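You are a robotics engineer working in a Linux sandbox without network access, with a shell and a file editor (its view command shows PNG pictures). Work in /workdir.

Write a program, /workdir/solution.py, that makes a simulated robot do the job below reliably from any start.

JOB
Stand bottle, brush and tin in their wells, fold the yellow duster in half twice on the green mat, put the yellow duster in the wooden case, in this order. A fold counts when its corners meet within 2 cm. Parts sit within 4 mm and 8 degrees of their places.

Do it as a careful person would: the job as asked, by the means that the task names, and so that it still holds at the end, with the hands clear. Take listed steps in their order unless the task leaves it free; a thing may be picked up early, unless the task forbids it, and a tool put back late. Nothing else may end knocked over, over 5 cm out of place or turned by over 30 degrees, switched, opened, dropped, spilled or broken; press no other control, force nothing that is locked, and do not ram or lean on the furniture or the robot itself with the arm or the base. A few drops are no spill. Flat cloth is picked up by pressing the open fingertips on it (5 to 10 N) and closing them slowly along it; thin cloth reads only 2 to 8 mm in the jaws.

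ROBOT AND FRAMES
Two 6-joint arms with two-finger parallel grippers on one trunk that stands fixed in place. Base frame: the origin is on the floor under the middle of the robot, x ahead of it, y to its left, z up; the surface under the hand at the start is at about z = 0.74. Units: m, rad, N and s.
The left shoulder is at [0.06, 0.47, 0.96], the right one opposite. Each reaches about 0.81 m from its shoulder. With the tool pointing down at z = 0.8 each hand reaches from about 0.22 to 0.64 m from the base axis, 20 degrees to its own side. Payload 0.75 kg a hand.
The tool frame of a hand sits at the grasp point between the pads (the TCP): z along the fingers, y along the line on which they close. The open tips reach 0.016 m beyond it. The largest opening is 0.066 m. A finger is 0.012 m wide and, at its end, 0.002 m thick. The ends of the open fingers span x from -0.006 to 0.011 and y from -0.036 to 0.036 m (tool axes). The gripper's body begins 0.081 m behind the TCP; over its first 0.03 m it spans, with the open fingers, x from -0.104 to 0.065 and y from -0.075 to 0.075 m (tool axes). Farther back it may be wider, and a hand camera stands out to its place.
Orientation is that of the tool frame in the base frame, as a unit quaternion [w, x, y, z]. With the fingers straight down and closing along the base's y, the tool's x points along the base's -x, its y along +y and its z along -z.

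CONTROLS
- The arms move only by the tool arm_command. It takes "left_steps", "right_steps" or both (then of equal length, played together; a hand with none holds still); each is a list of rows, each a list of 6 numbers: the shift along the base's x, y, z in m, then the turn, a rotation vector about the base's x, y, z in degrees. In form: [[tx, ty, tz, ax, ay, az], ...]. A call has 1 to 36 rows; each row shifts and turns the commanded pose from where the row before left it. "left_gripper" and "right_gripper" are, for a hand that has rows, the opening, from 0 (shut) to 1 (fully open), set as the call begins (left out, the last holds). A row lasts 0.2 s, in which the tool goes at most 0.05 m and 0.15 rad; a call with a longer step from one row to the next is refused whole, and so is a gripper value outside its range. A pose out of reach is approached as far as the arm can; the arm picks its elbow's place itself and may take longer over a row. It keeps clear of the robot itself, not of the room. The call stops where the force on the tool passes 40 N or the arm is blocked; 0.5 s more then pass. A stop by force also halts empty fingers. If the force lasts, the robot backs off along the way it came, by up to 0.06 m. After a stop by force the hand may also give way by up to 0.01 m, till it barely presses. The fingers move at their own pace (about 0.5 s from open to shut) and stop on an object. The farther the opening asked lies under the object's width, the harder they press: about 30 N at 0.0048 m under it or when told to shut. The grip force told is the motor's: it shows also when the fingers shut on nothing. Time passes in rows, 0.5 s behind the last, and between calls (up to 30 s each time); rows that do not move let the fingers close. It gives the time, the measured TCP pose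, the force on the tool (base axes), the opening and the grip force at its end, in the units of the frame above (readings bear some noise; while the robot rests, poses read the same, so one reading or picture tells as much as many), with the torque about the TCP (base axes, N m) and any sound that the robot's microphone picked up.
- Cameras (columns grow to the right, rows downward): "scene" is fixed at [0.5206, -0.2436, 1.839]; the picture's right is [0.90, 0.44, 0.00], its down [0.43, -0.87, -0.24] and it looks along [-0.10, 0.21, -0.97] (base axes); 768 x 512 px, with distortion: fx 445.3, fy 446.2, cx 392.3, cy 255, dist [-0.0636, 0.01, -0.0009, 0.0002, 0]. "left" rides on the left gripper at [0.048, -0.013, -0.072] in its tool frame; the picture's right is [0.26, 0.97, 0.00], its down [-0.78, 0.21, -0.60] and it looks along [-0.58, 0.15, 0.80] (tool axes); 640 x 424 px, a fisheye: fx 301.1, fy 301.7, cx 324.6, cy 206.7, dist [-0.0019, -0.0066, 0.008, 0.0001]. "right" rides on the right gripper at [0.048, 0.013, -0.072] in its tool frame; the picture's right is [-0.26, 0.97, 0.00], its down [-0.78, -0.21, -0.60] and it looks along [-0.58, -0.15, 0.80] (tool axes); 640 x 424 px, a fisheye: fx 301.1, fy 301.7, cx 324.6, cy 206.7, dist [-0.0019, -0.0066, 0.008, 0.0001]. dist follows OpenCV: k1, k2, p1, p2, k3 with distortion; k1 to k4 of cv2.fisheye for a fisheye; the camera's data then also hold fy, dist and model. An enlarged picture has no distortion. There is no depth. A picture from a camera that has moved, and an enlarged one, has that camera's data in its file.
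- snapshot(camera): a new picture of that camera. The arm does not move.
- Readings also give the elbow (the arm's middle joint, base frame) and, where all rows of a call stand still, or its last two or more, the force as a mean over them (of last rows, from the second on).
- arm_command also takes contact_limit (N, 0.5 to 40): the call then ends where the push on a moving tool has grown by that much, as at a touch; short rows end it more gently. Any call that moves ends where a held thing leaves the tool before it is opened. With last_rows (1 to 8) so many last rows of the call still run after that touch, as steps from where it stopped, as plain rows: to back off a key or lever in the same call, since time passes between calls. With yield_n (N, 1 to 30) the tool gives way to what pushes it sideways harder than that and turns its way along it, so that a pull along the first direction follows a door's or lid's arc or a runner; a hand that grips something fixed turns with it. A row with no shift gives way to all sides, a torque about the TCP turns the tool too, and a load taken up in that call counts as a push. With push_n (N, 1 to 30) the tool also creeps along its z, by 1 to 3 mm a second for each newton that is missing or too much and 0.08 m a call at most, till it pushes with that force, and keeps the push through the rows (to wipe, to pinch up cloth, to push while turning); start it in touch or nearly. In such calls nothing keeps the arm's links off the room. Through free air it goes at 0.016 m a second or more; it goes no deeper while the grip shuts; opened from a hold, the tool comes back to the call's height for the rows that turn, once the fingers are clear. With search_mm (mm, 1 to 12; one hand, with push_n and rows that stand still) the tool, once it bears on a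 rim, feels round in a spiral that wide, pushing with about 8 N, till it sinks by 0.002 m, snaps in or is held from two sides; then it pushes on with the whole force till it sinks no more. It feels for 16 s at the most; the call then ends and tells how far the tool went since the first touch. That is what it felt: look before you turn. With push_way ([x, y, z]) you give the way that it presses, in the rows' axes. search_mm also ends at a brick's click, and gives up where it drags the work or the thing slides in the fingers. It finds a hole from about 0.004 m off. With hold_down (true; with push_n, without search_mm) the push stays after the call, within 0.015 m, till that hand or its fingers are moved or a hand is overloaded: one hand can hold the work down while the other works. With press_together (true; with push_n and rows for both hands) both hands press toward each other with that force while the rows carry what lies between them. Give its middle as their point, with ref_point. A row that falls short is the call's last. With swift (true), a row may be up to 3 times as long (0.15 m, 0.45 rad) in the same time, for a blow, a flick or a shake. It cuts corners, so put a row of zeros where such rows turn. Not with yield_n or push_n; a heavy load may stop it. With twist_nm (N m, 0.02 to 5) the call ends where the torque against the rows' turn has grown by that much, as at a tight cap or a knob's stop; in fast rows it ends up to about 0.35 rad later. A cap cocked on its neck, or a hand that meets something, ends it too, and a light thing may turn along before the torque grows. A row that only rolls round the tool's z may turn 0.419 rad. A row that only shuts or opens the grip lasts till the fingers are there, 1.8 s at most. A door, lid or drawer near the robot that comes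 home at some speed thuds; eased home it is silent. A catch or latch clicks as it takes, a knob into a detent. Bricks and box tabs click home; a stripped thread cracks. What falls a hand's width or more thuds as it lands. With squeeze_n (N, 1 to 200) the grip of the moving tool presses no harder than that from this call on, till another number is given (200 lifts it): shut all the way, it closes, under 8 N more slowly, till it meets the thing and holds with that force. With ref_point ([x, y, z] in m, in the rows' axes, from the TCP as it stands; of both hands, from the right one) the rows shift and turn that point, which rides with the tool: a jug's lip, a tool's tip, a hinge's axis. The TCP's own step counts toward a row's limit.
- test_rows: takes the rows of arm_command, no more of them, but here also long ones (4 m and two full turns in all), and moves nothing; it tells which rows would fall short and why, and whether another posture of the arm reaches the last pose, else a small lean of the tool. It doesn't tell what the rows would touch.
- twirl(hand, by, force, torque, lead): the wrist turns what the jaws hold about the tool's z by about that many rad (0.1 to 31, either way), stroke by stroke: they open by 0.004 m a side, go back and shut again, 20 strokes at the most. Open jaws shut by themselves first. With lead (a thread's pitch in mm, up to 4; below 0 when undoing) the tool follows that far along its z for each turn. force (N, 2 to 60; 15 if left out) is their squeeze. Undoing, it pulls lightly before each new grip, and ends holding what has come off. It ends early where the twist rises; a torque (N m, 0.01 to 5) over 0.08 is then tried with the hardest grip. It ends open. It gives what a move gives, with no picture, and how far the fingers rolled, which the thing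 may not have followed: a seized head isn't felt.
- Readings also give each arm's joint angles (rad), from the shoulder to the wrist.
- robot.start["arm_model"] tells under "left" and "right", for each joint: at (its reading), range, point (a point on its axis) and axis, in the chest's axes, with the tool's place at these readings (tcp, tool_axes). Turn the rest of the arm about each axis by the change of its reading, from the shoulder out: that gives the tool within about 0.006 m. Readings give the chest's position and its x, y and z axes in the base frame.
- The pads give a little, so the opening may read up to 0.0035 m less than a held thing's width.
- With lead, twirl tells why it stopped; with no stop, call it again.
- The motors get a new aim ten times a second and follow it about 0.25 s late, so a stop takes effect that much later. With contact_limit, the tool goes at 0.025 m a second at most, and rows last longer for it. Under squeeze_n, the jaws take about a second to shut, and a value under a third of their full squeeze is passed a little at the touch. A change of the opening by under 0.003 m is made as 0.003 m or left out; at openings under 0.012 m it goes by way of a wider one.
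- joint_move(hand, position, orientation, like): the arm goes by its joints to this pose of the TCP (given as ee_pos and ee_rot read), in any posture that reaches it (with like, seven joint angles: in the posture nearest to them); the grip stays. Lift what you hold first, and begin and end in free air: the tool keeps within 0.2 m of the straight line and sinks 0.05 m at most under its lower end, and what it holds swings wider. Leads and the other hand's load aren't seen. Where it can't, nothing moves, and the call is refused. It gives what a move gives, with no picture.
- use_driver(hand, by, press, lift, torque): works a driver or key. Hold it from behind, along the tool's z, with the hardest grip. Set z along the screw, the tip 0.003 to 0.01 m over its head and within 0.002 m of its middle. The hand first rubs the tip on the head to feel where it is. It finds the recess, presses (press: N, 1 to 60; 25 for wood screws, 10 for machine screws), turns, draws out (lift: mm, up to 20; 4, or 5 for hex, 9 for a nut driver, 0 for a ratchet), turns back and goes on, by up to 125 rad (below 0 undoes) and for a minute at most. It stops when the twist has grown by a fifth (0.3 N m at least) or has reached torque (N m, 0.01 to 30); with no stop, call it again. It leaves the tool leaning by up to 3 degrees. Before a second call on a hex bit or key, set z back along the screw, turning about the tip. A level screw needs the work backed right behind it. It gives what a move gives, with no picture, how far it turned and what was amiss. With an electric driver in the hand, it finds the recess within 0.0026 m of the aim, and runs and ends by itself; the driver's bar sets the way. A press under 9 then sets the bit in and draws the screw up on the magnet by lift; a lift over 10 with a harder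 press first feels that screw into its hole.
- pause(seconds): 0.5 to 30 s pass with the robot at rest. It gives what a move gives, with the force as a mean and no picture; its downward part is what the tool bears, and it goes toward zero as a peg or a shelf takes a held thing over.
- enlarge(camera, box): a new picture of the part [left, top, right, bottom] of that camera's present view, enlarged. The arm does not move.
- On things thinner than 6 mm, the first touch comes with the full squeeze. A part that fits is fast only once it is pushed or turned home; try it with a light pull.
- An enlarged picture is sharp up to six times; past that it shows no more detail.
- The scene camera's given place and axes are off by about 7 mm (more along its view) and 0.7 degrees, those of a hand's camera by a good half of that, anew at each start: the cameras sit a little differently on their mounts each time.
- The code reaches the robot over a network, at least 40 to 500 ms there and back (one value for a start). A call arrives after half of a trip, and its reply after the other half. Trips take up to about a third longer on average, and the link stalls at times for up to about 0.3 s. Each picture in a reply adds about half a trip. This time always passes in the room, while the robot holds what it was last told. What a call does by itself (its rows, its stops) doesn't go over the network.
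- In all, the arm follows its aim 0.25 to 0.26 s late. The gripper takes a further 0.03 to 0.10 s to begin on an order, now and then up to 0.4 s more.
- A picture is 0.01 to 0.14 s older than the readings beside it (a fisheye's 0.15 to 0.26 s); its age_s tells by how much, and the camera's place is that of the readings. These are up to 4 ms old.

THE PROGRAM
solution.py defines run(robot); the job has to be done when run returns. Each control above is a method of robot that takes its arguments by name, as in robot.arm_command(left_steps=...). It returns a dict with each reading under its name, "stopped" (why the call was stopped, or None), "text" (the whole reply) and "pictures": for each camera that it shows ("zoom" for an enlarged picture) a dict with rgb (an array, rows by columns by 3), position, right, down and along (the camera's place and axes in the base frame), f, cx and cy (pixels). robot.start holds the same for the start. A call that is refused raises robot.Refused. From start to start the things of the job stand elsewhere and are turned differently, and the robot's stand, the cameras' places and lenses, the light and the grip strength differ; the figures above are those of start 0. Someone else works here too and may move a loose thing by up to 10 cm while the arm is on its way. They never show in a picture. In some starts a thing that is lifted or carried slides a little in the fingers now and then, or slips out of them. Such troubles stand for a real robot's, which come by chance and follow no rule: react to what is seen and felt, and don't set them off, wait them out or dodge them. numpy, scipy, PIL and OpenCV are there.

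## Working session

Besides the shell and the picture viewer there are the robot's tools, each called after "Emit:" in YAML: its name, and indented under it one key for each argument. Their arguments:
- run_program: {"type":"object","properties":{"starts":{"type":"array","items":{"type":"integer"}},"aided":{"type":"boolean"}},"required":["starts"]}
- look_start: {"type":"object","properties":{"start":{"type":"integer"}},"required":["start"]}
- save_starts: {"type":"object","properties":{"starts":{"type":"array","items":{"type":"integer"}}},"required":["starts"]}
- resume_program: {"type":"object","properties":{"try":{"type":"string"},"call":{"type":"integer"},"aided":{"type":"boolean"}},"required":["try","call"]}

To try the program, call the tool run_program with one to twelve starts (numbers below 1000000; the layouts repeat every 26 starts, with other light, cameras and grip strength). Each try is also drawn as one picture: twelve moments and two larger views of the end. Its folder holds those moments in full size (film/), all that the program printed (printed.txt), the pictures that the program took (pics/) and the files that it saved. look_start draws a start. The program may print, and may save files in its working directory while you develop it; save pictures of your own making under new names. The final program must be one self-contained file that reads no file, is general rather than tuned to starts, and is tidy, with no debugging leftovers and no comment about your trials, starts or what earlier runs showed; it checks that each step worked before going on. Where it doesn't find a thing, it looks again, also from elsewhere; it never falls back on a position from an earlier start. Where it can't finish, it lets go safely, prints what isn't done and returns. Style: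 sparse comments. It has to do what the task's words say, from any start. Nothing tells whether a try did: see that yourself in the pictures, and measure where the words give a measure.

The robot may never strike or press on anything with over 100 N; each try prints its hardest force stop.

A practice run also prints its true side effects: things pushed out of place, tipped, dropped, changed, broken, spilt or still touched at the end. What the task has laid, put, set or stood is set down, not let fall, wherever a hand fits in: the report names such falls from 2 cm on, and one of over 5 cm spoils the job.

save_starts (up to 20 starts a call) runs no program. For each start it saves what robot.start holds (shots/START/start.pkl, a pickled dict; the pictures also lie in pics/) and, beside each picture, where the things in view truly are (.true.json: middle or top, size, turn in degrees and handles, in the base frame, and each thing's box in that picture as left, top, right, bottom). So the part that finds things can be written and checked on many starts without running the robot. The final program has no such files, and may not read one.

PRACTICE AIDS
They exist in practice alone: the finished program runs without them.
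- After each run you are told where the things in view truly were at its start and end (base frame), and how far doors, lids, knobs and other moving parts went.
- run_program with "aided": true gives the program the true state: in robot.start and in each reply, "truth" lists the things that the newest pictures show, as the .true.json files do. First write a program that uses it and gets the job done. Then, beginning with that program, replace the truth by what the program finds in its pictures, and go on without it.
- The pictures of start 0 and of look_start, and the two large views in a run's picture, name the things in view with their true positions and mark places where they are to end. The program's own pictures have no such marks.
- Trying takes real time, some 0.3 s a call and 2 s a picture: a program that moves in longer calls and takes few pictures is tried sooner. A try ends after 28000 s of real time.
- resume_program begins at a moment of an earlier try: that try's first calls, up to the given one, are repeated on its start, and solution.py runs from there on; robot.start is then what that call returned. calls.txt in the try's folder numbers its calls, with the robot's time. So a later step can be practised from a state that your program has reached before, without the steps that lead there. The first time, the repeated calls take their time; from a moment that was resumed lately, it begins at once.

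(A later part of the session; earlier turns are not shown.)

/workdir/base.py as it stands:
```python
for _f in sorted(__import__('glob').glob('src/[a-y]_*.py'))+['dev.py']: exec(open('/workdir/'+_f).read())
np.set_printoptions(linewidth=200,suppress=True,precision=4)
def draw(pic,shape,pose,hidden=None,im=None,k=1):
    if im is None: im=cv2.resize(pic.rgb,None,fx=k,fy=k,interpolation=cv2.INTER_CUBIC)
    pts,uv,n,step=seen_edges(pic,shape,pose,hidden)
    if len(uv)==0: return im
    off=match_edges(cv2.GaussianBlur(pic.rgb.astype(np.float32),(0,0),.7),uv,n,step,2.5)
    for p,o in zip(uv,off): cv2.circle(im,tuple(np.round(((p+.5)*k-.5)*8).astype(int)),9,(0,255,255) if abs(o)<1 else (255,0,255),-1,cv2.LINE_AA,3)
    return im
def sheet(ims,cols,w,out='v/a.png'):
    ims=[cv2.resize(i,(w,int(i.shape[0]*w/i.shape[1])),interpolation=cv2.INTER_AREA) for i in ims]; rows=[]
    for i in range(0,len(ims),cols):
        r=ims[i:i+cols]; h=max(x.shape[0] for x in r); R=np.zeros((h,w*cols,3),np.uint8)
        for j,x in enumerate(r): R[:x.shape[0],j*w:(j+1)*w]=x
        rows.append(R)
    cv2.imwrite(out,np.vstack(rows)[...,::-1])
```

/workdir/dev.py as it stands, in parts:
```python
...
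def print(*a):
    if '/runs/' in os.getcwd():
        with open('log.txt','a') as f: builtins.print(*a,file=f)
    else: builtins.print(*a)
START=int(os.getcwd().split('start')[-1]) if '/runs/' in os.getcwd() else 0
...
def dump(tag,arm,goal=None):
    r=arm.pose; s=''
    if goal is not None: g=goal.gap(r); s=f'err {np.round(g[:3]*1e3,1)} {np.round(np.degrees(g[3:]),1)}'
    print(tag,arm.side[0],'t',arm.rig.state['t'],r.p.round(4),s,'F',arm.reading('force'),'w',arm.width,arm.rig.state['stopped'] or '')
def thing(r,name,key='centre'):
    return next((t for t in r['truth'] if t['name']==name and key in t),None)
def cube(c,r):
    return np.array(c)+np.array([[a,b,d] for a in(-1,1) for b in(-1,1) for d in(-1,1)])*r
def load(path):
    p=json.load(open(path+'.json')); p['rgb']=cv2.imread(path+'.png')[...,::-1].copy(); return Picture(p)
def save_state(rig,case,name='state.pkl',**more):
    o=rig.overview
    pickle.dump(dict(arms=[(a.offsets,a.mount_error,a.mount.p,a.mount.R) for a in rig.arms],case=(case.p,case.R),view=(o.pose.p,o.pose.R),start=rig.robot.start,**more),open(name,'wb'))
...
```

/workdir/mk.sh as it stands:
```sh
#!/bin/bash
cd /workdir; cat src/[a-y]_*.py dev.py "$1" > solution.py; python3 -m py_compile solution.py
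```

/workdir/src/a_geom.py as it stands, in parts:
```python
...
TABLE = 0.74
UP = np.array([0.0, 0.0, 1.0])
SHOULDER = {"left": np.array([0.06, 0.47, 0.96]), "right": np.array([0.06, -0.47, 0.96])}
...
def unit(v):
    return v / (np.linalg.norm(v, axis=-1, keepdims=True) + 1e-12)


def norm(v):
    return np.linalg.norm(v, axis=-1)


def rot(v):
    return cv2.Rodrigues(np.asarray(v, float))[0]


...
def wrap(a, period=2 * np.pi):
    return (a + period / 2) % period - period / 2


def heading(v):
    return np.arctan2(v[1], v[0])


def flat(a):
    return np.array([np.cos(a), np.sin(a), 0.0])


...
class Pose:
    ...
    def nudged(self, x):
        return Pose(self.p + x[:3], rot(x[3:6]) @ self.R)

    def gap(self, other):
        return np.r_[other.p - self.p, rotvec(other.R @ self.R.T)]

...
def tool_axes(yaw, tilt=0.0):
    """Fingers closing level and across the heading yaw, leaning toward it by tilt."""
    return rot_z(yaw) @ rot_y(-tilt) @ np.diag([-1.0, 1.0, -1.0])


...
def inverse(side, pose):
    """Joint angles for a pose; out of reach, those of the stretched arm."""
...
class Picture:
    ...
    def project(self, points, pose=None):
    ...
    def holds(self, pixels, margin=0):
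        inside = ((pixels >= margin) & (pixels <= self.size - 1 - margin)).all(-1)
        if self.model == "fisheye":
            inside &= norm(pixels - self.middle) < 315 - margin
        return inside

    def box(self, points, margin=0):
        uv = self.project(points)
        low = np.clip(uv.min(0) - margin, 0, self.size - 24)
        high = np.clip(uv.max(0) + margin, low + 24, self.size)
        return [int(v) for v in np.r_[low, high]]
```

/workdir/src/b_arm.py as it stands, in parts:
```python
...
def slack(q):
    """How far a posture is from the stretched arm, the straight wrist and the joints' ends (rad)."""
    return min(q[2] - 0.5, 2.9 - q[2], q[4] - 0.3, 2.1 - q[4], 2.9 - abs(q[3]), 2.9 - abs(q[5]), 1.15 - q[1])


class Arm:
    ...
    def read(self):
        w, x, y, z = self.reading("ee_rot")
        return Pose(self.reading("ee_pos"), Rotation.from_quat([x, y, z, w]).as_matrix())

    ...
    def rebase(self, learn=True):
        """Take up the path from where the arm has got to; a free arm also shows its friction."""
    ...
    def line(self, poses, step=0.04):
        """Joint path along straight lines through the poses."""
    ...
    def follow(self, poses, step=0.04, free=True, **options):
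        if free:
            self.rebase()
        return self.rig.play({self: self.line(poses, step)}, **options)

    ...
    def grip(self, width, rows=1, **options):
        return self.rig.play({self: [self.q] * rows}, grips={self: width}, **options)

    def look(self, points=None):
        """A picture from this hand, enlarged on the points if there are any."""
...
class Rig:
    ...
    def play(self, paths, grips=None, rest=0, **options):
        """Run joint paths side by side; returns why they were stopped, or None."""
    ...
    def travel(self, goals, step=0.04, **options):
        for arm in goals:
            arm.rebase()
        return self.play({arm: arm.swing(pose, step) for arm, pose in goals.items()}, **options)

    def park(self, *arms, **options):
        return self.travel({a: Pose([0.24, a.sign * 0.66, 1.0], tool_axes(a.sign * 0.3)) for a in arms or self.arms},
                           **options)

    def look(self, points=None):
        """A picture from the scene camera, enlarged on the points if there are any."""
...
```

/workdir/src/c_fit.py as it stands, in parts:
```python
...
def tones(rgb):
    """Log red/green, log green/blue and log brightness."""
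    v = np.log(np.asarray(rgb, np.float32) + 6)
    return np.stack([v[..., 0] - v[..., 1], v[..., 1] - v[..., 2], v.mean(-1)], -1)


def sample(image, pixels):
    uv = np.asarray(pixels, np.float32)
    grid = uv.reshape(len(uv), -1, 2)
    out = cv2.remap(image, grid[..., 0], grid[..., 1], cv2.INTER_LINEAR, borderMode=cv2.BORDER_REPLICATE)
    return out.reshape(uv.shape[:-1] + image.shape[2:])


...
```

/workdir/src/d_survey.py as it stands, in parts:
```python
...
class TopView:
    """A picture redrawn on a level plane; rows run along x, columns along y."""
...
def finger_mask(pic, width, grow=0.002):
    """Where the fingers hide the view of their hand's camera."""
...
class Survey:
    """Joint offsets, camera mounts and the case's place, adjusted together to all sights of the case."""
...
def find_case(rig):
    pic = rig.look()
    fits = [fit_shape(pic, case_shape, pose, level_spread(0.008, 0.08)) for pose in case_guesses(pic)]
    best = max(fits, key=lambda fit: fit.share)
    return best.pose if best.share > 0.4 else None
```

View /workdir/v/a.png

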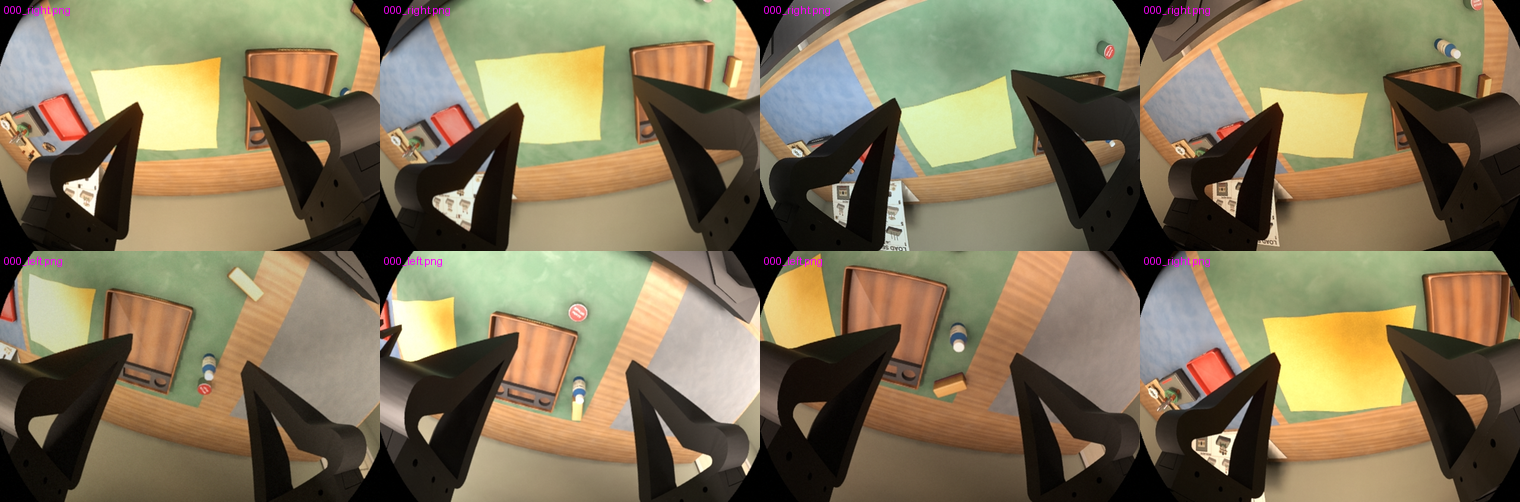

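```bash
cd /workdir && mkdir -p cache && cat >> dev.py <<'E'
def surveyed(robot):
    rig=Rig(robot); rig.park(); f=f'/workdir/cache/{START}.pkl'
    if os.path.exists(f):
        d=pickle.load(open(f,'rb'))
        for a,(o,m,p,R) in zip(rig.arms,d['arms']):
            a.q=a.q+o-a.offsets; a.offsets,a.mount_error=o,m
        rig.overview.pose=Pose(*d['view']); return rig,Pose(*d['case'])
    sv=Survey(rig,find_case(rig)); sv.run(); save_state(rig,sv.case); return rig,sv.case
E
cat > cache.sh <<'E'
#!/bin/bash
cd /workdir; for f in runs/*/state.pkl; do s=$(dirname $f); s=${s##*start}; [ -f cache/$s.pkl ] || cp $f cache/$s.pkl; done; ls cache | tr '\n' ' '
E
chmod +x cache.sh; ./cache.sh
cat > cl2.py <<'E'
TIP=np.array([0.005,0,0.016])
X,Y=np.eye(3)[:2]
class Sight:
    def __init__(self,pic,hidden=None,z=TABLE+.002,low=(.17,-.6),high=(.8,.4)):
        v=self.view=TopView(pic,low,high,z,.001)
        red,warm,_=sample(tones(cv2.GaussianBlur(pic.rgb,(0,0),1)),v.pixels).transpose(2,0,1)
        known=v.seen if hidden is None else v.seen&(sample(hidden,v.pixels)==0)
        mat=known&(red<-.08)&(warm>0.05)
        r0,w0=np.median(red[mat]),np.median(warm[mat])
        m=(known&(red>r0+.14)&(warm-w0>red-r0-.4)).astype(np.uint8)
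        m=cv2.morphologyEx(m,cv2.MORPH_OPEN,np.ones((5,5)))
        n,lab,st,_=cv2.connectedComponentsWithStats(m)
        score=np.bincount(lab.ravel(),(warm-w0).clip(.05,.5).ravel()); score[0]=0
        self.mask=(lab==score.argmax()).astype(np.uint8); self.known=known
        c=max(cv2.findContours(self.mask,cv2.RETR_EXTERNAL,cv2.CHAIN_APPROX_NONE)[0],key=len)[:,0]
        self.sure=cv2.erode(known.astype(np.uint8),np.ones((7,7)))[c[:,1],c[:,0]]>0
        self.outline=np.c_[v.low+c[:,::-1]*v.cell,np.full(len(c),TABLE)]
    def quad(self):
        c=self.outline; yaw=wrap(np.radians(cv2.minAreaRect(c[:,:2].astype(np.float32))[2]),np.pi/2)
        return np.array([c[(c@flat(yaw+np.radians(a))).argmax()] for a in (135,-135,-45,45)])
    def edge(self,p,out,reach=.04):
        d=self.outline-p; s=d@out; t=d@np.cross(UP,out); k=self.sure&(np.abs(t)<.008)&(np.abs(s)<reach)
        if k.sum()<5: print('edge unseen'); return p
        return p+out*np.median(s[k])
def hand_sight(arm):
    pic=arm.look(); return Sight(pic,finger_mask(pic,arm.width))
def tip_pose(p,yaw,tilt,roll=0):
    R=rot(flat(yaw)*roll)@tool_axes(yaw,tilt); return Pose(p-R@TIP,R)
def reach_pose(arm,p,yaw=None,least=0.0,roll=0):
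    if yaw is None: yaw=heading(p-SHOULDER[arm.side])
    for tilt in np.arange(least,0.8,0.03):
        P=tip_pose(p,yaw,tilt,roll)
        if slack(inverse(arm.side,P))>0.08: return P
    print('out of reach',arm.side,p); return P
def roll_for(yaw,out,deg): return -np.sign(np.cross(UP,flat(yaw))@out)*np.radians(deg)
def both(rig,paths,step=.03,**kw):
    n=len(next(iter(paths.values()))); out={a:[] for a in paths}; last={a:a.aim for a in paths}
    for i in range(n):
        gaps={a:last[a].gap(paths[a][i]) for a in paths}
        k=int(max(max(norm(g[:3])/step,norm(g[3:])/.1) for g in gaps.values()))+1
        for a in paths:
            out[a]+=[inverse(a.side,last[a].nudged(gaps[a]*(j+1)/k)) for j in range(k)]; last[a]=paths[a][i]
    s=rig.play(out,**kw)
    if s: print('STOP',s)
    return s
def near(rig,goals,ops):
    for a in goals: a.rebase()
    both(rig,{a:[P+UP*.035,P+UP*.014] for a,P in goals.items()},grips=ops)
    for a in goals: a.rebase()
    both(rig,{a:[P+UP*.012,P+UP*.005] for a,P in goals.items()},.004)
def press(rig,arms,f=6,**kw): rig.play({a:[a.q]*6 for a in arms},push_n=f,push_way=[0,0,-1],**kw)
def shut(rig,arms,f=6): rig.play({a:[a.q]*8 for a in arms},grips={a:0 for a in arms},push_n=f,push_way=[0,0,-1],squeeze_n=30)
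def pinch(rig,goals,ops,f=6):
    near(rig,goals,ops); press(rig,goals,f)
    for a,P in goals.items(): dump('push',a,P)
    shut(rig,goals,f)
    for a,P in goals.items(): dump('shut',a,P)
def report(rig,x,tag):
    t=thing(x,'yellow duster')
    if t:
        k=rig.true=np.array(t['own_corners']); d=norm(k[:,None]-k)*1e3
        print(tag,'w',[a.width for a in rig.arms],(k*1e3).round().astype(int).tolist(),'top',t['top_z'],'open',t.get('lies_open'),'AD %.0f BC %.0f max %.0f'%(d[0,3],d[1,2],d.max()))
def zs(rig,c,r,tag=''):
    x=rig.robot.enlarge(camera='scene',box=rig.overview.box(cube(c,r))); report(rig,x,tag)
    pic=Picture(x['pictures']['zoom']); pic.pose=rig.overview.pose; return pic
def truth(rig,arm,tag): report(rig,rig.robot.snapshot(camera=arm.side),tag)
def aside(rig,*arms):
    rig.travel({a:Pose([.3,a.sign*.5,.98],tool_axes(-a.sign*.3)) for a in arms or rig.arms})
E
cat > e9.py <<'E'
def run(robot):
    rig,case=surveyed(robot); L,R=rig.arms
    V=[2,8,10,3,13,22,28,34,36,29,39,48].index(START); print('variant',V)
    A,B,C,D=Sight(zs(rig,[.5,-.15,TABLE],[.3,.35,0],'start')).quad(); print('gauge',(np.array([A,B,C,D])-rig.true).round(3).tolist())
    # pre-drag
    u=unit(D-A+C-B); M=(A+B)/2; way=np.array([.29,M[1]-.01,TABLE])-M
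    P=reach_pose(R,M+u*.025,heading(u)); rig.travel({R:P+UP*.06},grips={R:.066})
    if V%2:
        pinch(rig,{R:P},{R:.04}); R.follow([P+UP*.01],.01,free=False); R.follow([P+way+UP*.01],.02); R.grip(.04,3)
    else:
        near(rig,{R:P},{R:.066}); press(rig,[R]); s=R.follow([P+way],.015,free=False,push_n=6,push_way=[0,0,-1]); dump('dragged',R,P+way)
    R.follow([P+way+UP*.08],.02,free=False); aside(rig,R)
    S=Sight(zs(rig,[.42,-.15,TABLE],[.2,.22,0],'dragged')); A,B,C,D=S.quad()
    # fold 1
    st=[.004,.007,.001][V%3]; mode=V//4; iy=.022; op=.04
    u=unit(D-A+C-B); v=unit(A-B+D-C); yaw=heading(u)
    EL=S.edge((A+D)/2-u*st,v); ER=S.edge((B+C)/2-u*st,-v)
    PL=reach_pose(L,EL-v*iy,yaw-np.pi/2); PR=reach_pose(R,ER+v*iy,yaw+np.pi/2,.2)
    rig.travel({L:PL+UP*.08,R:PR+UP*.08},grips={L:op,R:op},rest=1)
    print('edges by hand',hand_sight(L).edge(EL,v)-EL,hand_sight(R).edge(ER,-v)-ER)
    if mode==0: pinch(rig,{L:PL,R:PR},{L:op,R:op})
    if mode==1:
        near(rig,{L:PL,R:PR},{L:op,R:op}); press(rig,[R],hold_down=True); press(rig,[L]); shut(rig,[L]); dump('shut',L,PL); shut(rig,[R]); dump('shut',R,PR)
    if mode==2:
        pinch(rig,{L:PL},{L:op}); print('shift',hand_sight(R).edge(ER,-v)-ER); pinch(rig,{R:PR},{R:op})
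    for a,P,d in ((L,PL,-v),(R,PR,v)):
        for k in range(2):
            if a.width<.001:
                print('retry',a.side); a.follow([P+UP*.02],.01,free=False,grips={a:op}); a.look(); pinch(rig,{a:P+d*.006*(k+1)},{a:.05})
    both(rig,{L:[PL+UP*.02],R:[PR+UP*.02]},.01)
    W=norm(EL-ER); w=W/2-iy-.003; N=.253; n=N/2-op/2; c=.025-.1445; xn=.305
    def at(x,z): return {L:reach_pose(L,np.array([x,c+w,TABLE+z]),-np.pi/2,.2),R:reach_pose(R,np.array([x,c-w,TABLE+z]),np.pi/2,.2)}
    def go(pts,step=.03):
        P=[at(*p) for p in pts]; arms=list(P[0]); [a.rebase() for a in arms]; both(rig,{a:[p[a] for p in P] for a in arms},step)
    go([((EL+ER)[0]/2,n+.02),(xn-.035,n+.02)]); rig.robot.pause(seconds=.5); truth(rig,L,'hang')
    go([(xn-.02,n),(xn+n-.02,.03),(xn+n,.012)],.02)
    P=at(xn+n+.02,.012); rig.play({a:a.line([P[a]],.007) for a in (L,R)},grips={L:.03,R:.03}); go([(xn+n+.02,.08)],.015); aside(rig)
    S=Sight(zs(rig,[.37,c,TABLE],[.1,.18,0],'FOLD1')); A,B,C,D=S.quad()
    # fold 2
    kind=['aL','bL','bR','aS','aR','aL'][V%6]; roll=[2,1][V//6]; print('kind',kind,'roll',roll)
    u=unit(D-A+C-B); v=unit(A-B+D-C); u=np.cross(v,UP); yaw=heading(u); op=.045
    EL=S.edge((A+B)/2,-u); ER=S.edge((C+D)/2,u)
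    def left(E): return reach_pose(L,E+u*(op/2-.005),yaw-np.pi/2,.6,roll_for(yaw-np.pi/2,-u,roll))
    def right(E):
        if kind[0]=='a': return reach_pose(R,E-u*(op/2-.005),yaw+np.pi/2,.6,roll_for(yaw+np.pi/2,u,roll+.5))
        return tip_pose(E-u*.012,yaw,-.1)
    rig.travel({L:left(EL)+UP*.05+v*.02,R:right(ER)+UP*.05},grips={L:op,R:op},rest=1)
    def take(a):
        nonlocal EL,ER
        if a is L: e=hand_sight(L).edge(EL,-u); print('L edge',e-EL); EL=e; P=left(EL)
        else: e=hand_sight(R).edge(ER,u); print('R edge',e-ER); ER=e; P=right(ER)
        return P
    if kind[1]=='S':
        G={L:take(L),R:take(R)}; pinch(rig,G,{L:op,R:op})
    else:
        a,b=(L,R) if kind[1]=='L' else (R,L); G={}
        G[a]=take(a); pinch(rig,{a:G[a]},{a:op}); truth(rig,a,'first')
        give=(u if a is L else -u)*(.02 if (kind[0]=='a' or a is R) else .005)
        G[a]=G[a]+give+UP*.008; a.follow([G[a]],.01,free=False)
        G[b]=take(b); pinch(rig,{b:G[b]},{b:op})
    truth(rig,L,'both'); truth(rig,R,'both')
    T={a:G[a]@TIP for a in G}; half=norm((T[L]-T[R])[:2])/2; print('half',half)
    both(rig,{a:[G[a]+UP*.02] for a in G},.01)
    n=.1445-(.01 if kind[0]=='b' else 0); xc=.36; y0=-.14
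    def at(y,z):
        pr=np.array([xc+half,y,TABLE+z])
        return {L:reach_pose(L,np.array([xc-half,y,TABLE+z]),-np.pi/2,.6),R:reach_pose(R,pr,np.pi/2,.6) if kind[0]=='a' else tip_pose(pr,0,-.1)}
    go([(EL[1],n+.02),(y0-.035,n+.02)]); rig.robot.pause(seconds=.5); truth(rig,L,'hang2'); truth(rig,R,'hang2')
    go([(y0-.02,n),(y0+n-.02,.03),(y0+n,.014)],.02); truth(rig,L,'laid2')
    P=at(y0+n+.008,.014); rig.play({a:a.line([P[a]],.003) for a in (L,R)},grips={L:.035,R:.035}); go([(y0+n+.01,.08)],.015); aside(rig)
    S=Sight(zs(rig,[xc,y0+.07,TABLE],[.11,.12,0],'FOLD2')); A,B,C,D=S.quad()
    # transport
    T=V%4; print('transport',T); v=unit(A-B+D-C); u=np.cross(v,UP); yaw=heading(u); E=S.edge((A+D)/2,v); op=.045
    def hold(E):
        if T<2: return reach_pose(L,E-v*(op/2-.005),yaw,0,roll_for(yaw,v,[2.5,5][T]))
        return reach_pose(L,E-v*[.006,.012][T-2],yaw-np.pi/2)
    rig.travel({L:hold(E)+UP*.07},grips={L:op},rest=1); e=hand_sight(L).edge(E,v); print('edge',e-E); P=hold(e)
    pinch(rig,{L:P},{L:op}); L.follow([P+UP*.03],.01,free=False); truth(rig,L,'lifted')
    m=case@[-.029,0,0]; n=.135; y0=m[1]-.072
    def at(y,z): return {L:reach_pose(L,np.array([m[0],y,TABLE+z+.005]),0 if T<2 else -np.pi/2)}
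    L.follow([P+UP*.19-v*.04]); go([(y0-.01,.19)]); rig.robot.pause(seconds=.5); truth(rig,L,'hang3')
    go([(y0-.012,n),(y0+n-.02,.035),(y0+n,.016)],.02); truth(rig,L,'laid3'); L.grip(.03,3); go([(y0+n,.1)],.015); aside(rig,L)
    zs(rig,m,[.13,.13,0],'CASE')
E
cat cl2.py e9.py > /tmp/e.py && ./mk.sh /tmp/e.py
cat > t17.py <<'E'
exec(open('base.py').read()); exec(open('cl2.py').read())
import time
for s in range(0,26):
    T=json.load(open(f'shots/{s}/pics/000_scene.true.json'))['things']; k=np.array([t for t in T if t['name']=='yellow duster'][0]['own_corners'])
    t=time.time(); o=[]
    for cam in ('scene','right'):
        S=Sight(load(f'shots/{s}/pics/000_{cam}')); o.append((norm((S.quad()-k)[:,:2])*1e3).round().tolist())
    print(s,o,round(time.time()-t,2))
E
python3 t17.py
```

```text
112.pkl 13.pkl 138.pkl 34.pkl 39.pkl 60.pkl 65.pkl 8.pkl 86.pkl 0 [[7.0, 104.0, 8.0, 4.0], [372.0, 217.0, 292.0, 441.0]] 0.25
1 [[487.0, 238.0, 238.0, 506.0], [365.0, 215.0, 187.0, 506.0]] 0.18
2 [[497.0, 396.0, 412.0, 364.0], [394.0, 305.0, 412.0, 364.0]] 0.17
3 [[509.0, 48.0, 271.0, 466.0], [383.0, 26.0, 283.0, 468.0]] 0.17
4 [[519.0, 353.0, 316.0, 453.0], [489.0, 293.0, 210.0, 331.0]] 0.16
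5 [[502.0, 208.0, 206.0, 459.0], [388.0, 202.0, 297.0, 459.0]] 0.16
6 [[621.0, 168.0, 198.0, 637.0], [451.0, 256.0, 198.0, 510.0]] 0.16
7 [[441.0, 80.0, 299.0, 506.0], [377.0, 203.0, 237.0, 509.0]] 0.17
8 [[552.0, 126.0, 224.0, 409.0], [478.0, 238.0, 396.0, 405.0]] 0.17
9 [[474.0, 144.0, 271.0, 512.0], [433.0, 245.0, 238.0, 483.0]] 0.16
10 [[17.0, 17.0, 15.0, 15.0], [381.0, 262.0, 309.0, 392.0]] 0.16
11 [[373.0, 170.0, 298.0, 292.0], [363.0, 380.0, 298.0, 574.0]] 0.16
12 [[18.0, 17.0, 62.0, 23.0], [361.0, 182.0, 313.0, 520.0]] 0.16
13 [[11.0, 105.0, 13.0, 13.0], [433.0, 213.0, 291.0, 421.0]] 0.16
14 [[56.0, 17.0, 12.0, 11.0], [402.0, 163.0, 285.0, 565.0]] 0.16
15 [[520.0, 4.0, 221.0, 477.0], [6.0, 215.0, 32.0, 8.0]] 0.16
16 [[20.0, 19.0, 22.0, 23.0], [11.0, 102.0, 197.0, 20.0]] 0.16
17 [[9.0, 86.0, 11.0, 9.0], [2.0, 197.0, 224.0, 13.0]] 0.16
18 [[189.0, 9.0, 7.0, 224.0], [22.0, 247.0, 255.0, 18.0]] 0.16
19 [[12.0, 19.0, 12.0, 7.0], [389.0, 183.0, 268.0, 554.0]] 0.16
20 [[526.0, 301.0, 237.0, 447.0], [354.0, 319.0, 322.0, 449.0]] 0.16
21 [[413.0, 260.0, 213.0, 472.0], [400.0, 213.0, 265.0, 416.0]] 0.17
22 [[59.0, 21.0, 22.0, 20.0], [5.0, 242.0, 330.0, 18.0]] 0.17
23 [[6.0, 10.0, 6.0, 6.0], [382.0, 442.0, 372.0, 371.0]] 0.16
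24 [[475.0, 219.0, 202.0, 602.0], [30.0, 203.0, 126.0, 30.0]] 0.17
25 [[523.0, 150.0, 249.0, 523.0], [500.0, 183.0, 217.0, 487.0]] 0.18
```

```bash
cd /workdir && cat > t18.py <<'E'
exec(open('base.py').read())
ims=[np.full((500,500,3),255,np.uint8) for _ in range(2)]
rng=np.random.default_rng(0)
for s in range(26):
    T=json.load(open(f'shots/{s}/pics/000_scene.true.json'))['things']
    d=[t for t in T if t['name']=='yellow duster'][0]; k=np.array(d['own_corners']); c=k.mean(0)
    m=[t for t in T if t['name']=='green mat'][0]; cs=[t for t in T if t['name']=='wooden case'][0]
    for ci,cam in enumerate(('scene','right')):
        pic=load(f'shots/{s}/pics/000_{cam}'); t=tones(cv2.GaussianBlur(pic.rgb,(0,0),1))
        def get(P):
            uv=pic.project(P); uv=uv[pic.holds(uv,3)]
            if len(uv)==0: return np.zeros((0,3))
            v=sample(t,uv); return v[v[:,2]>4.1]
        cl=get(c+(rng.dirichlet([.6]*4,100)@k-c)*.8)
        mat=get(np.array(m['top'])+rng.uniform(-1,1,(300,3))*[.24,.33,0]); mat=mat[(mat[:,0]<-.05)]
        wood=get(np.array(cs['top'])+rng.uniform(-1,1,(50,3))*[.08,.08,0])
        tab=get(np.array(m['top'])+[.31,0,0]+rng.uniform(-1,1,(50,3))*[.02,.2,0])
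        m0=np.median(mat,0)
        for v,col in ((mat,(0,160,0)),(wood,(200,0,0)),(tab,(255,0,255)),(cl,(0,0,255))):
            for p in v-m0: cv2.circle(ims[ci],(int(100+p[0]*400),int(350-p[1]*300)),1,col,-1)
for im in ims:
    for x in np.arange(-.2,1,.2): cv2.line(im,(int(100+x*400),0),(int(100+x*400),499),(180,180,180) if abs(x)>.01 else (0,0,0))
    for y in np.arange(-.4,1.2,.2): cv2.line(im,(0,int(350-y*300)),(499,int(350-y*300)),(180,180,180) if abs(y)>.01 else (0,0,0))
sheet(ims,2,500)
E
python3 t18.py
```

```text
(no output)
```

View /workdir/v/a.png

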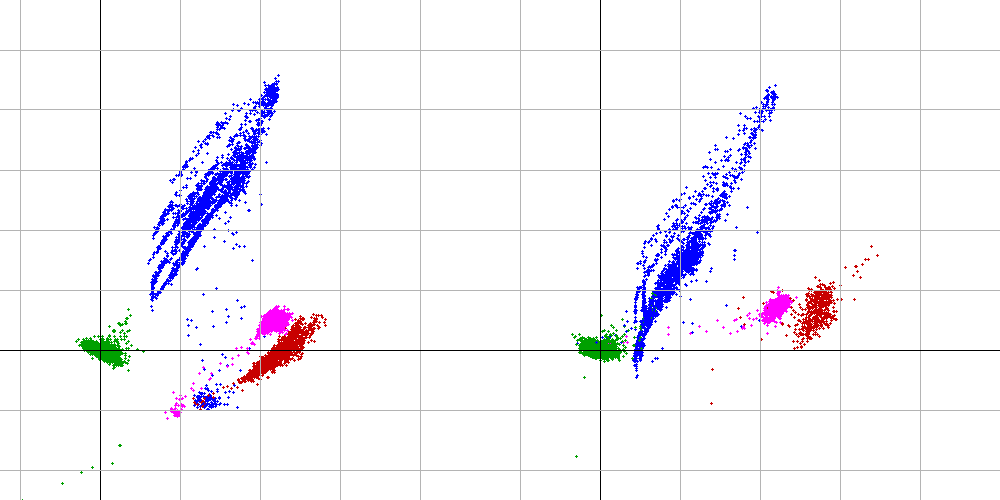

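```bash
cd /workdir && python3 - <<'E'
s=open('cl2.py').read()
s=s.replace("red,warm,_=sample(","red,warm,light=sample(").replace("r0,w0=np.median(red[mat]),np.median(warm[mat])","red,warm,light=(t-np.median(t[mat]) for t in (red,warm,light))")
s=s.replace("(known&(red>r0+.14)&(warm-w0>red-r0-.4))","(known&(red>.06)&(red+warm+.6*light.clip(0)>.3)&(warm>1.2*red-.2))").replace("(warm-w0).clip(.05,.5)","warm.clip(.05,.5)")
open('cl2.py','w').write(s)
E
python3 t17.py; cat cl2.py e9.py > /tmp/e.py && ./mk.sh /tmp/e.py
```

```text
0 [[7.0, 9.0, 8.0, 5.0], [11.0, 94.0, 82.0, 42.0]] 0.22
1 [[13.0, 15.0, 15.0, 13.0], [19.0, 31.0, 66.0, 21.0]] 0.16
2 [[16.0, 75.0, 17.0, 15.0], [7.0, 13.0, 12.0, 5.0]] 0.18
3 [[4.0, 52.0, 8.0, 6.0], [17.0, 26.0, 44.0, 26.0]] 0.17
4 [[8.0, 150.0, 11.0, 9.0], [10.0, 25.0, 25.0, 4.0]] 0.16
5 [[13.0, 8.0, 11.0, 9.0], [9.0, 51.0, 37.0, 18.0]] 0.16
6 [[9.0, 15.0, 22.0, 9.0], [17.0, 19.0, 60.0, 29.0]] 0.17
7 [[20.0, 68.0, 18.0, 19.0], [41.0, 44.0, 110.0, 70.0]] 0.17
8 [[10.0, 8.0, 13.0, 14.0], [23.0, 28.0, 56.0, 36.0]] 0.16
9 [[41.0, 9.0, 8.0, 10.0], [13.0, 20.0, 15.0, 13.0]] 0.16
10 [[16.0, 17.0, 16.0, 16.0], [34.0, 37.0, 44.0, 37.0]] 0.17
11 [[9.0, 9.0, 8.0, 11.0], [24.0, 28.0, 93.0, 45.0]] 0.16
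12 [[17.0, 20.0, 65.0, 24.0], [4.0, 4.0, 63.0, 11.0]] 0.17
13 [[13.0, 101.0, 13.0, 12.0], [17.0, 19.0, 11.0, 19.0]] 0.19
14 [[60.0, 15.0, 12.0, 12.0], [14.0, 20.0, 28.0, 23.0]] 0.17
15 [[9.0, 116.0, 13.0, 9.0], [7.0, 12.0, 14.0, 8.0]] 0.18
16 [[20.0, 20.0, 23.0, 23.0], [11.0, 6.0, 19.0, 21.0]] 0.16
17 [[9.0, 88.0, 12.0, 9.0], [1.0, 14.0, 20.0, 14.0]] 0.17
18 [[8.0, 5.0, 6.0, 4.0], [22.0, 25.0, 23.0, 19.0]] 0.17
19 [[12.0, 16.0, 11.0, 6.0], [17.0, 24.0, 56.0, 20.0]] 0.17
20 [[19.0, 18.0, 20.0, 20.0], [25.0, 95.0, 42.0, 15.0]] 0.16
21 [[12.0, 7.0, 8.0, 11.0], [8.0, 12.0, 18.0, 18.0]] 0.17
22 [[21.0, 19.0, 22.0, 19.0], [5.0, 8.0, 12.0, 19.0]] 0.19
23 [[5.0, 7.0, 4.0, 6.0], [22.0, 14.0, 48.0, 42.0]] 0.18
24 [[7.0, 6.0, 7.0, 9.0], [30.0, 53.0, 52.0, 30.0]] 0.17
25 [[100.0, 23.0, 24.0, 17.0], [20.0, 27.0, 12.0, 27.0]] 0.17
```

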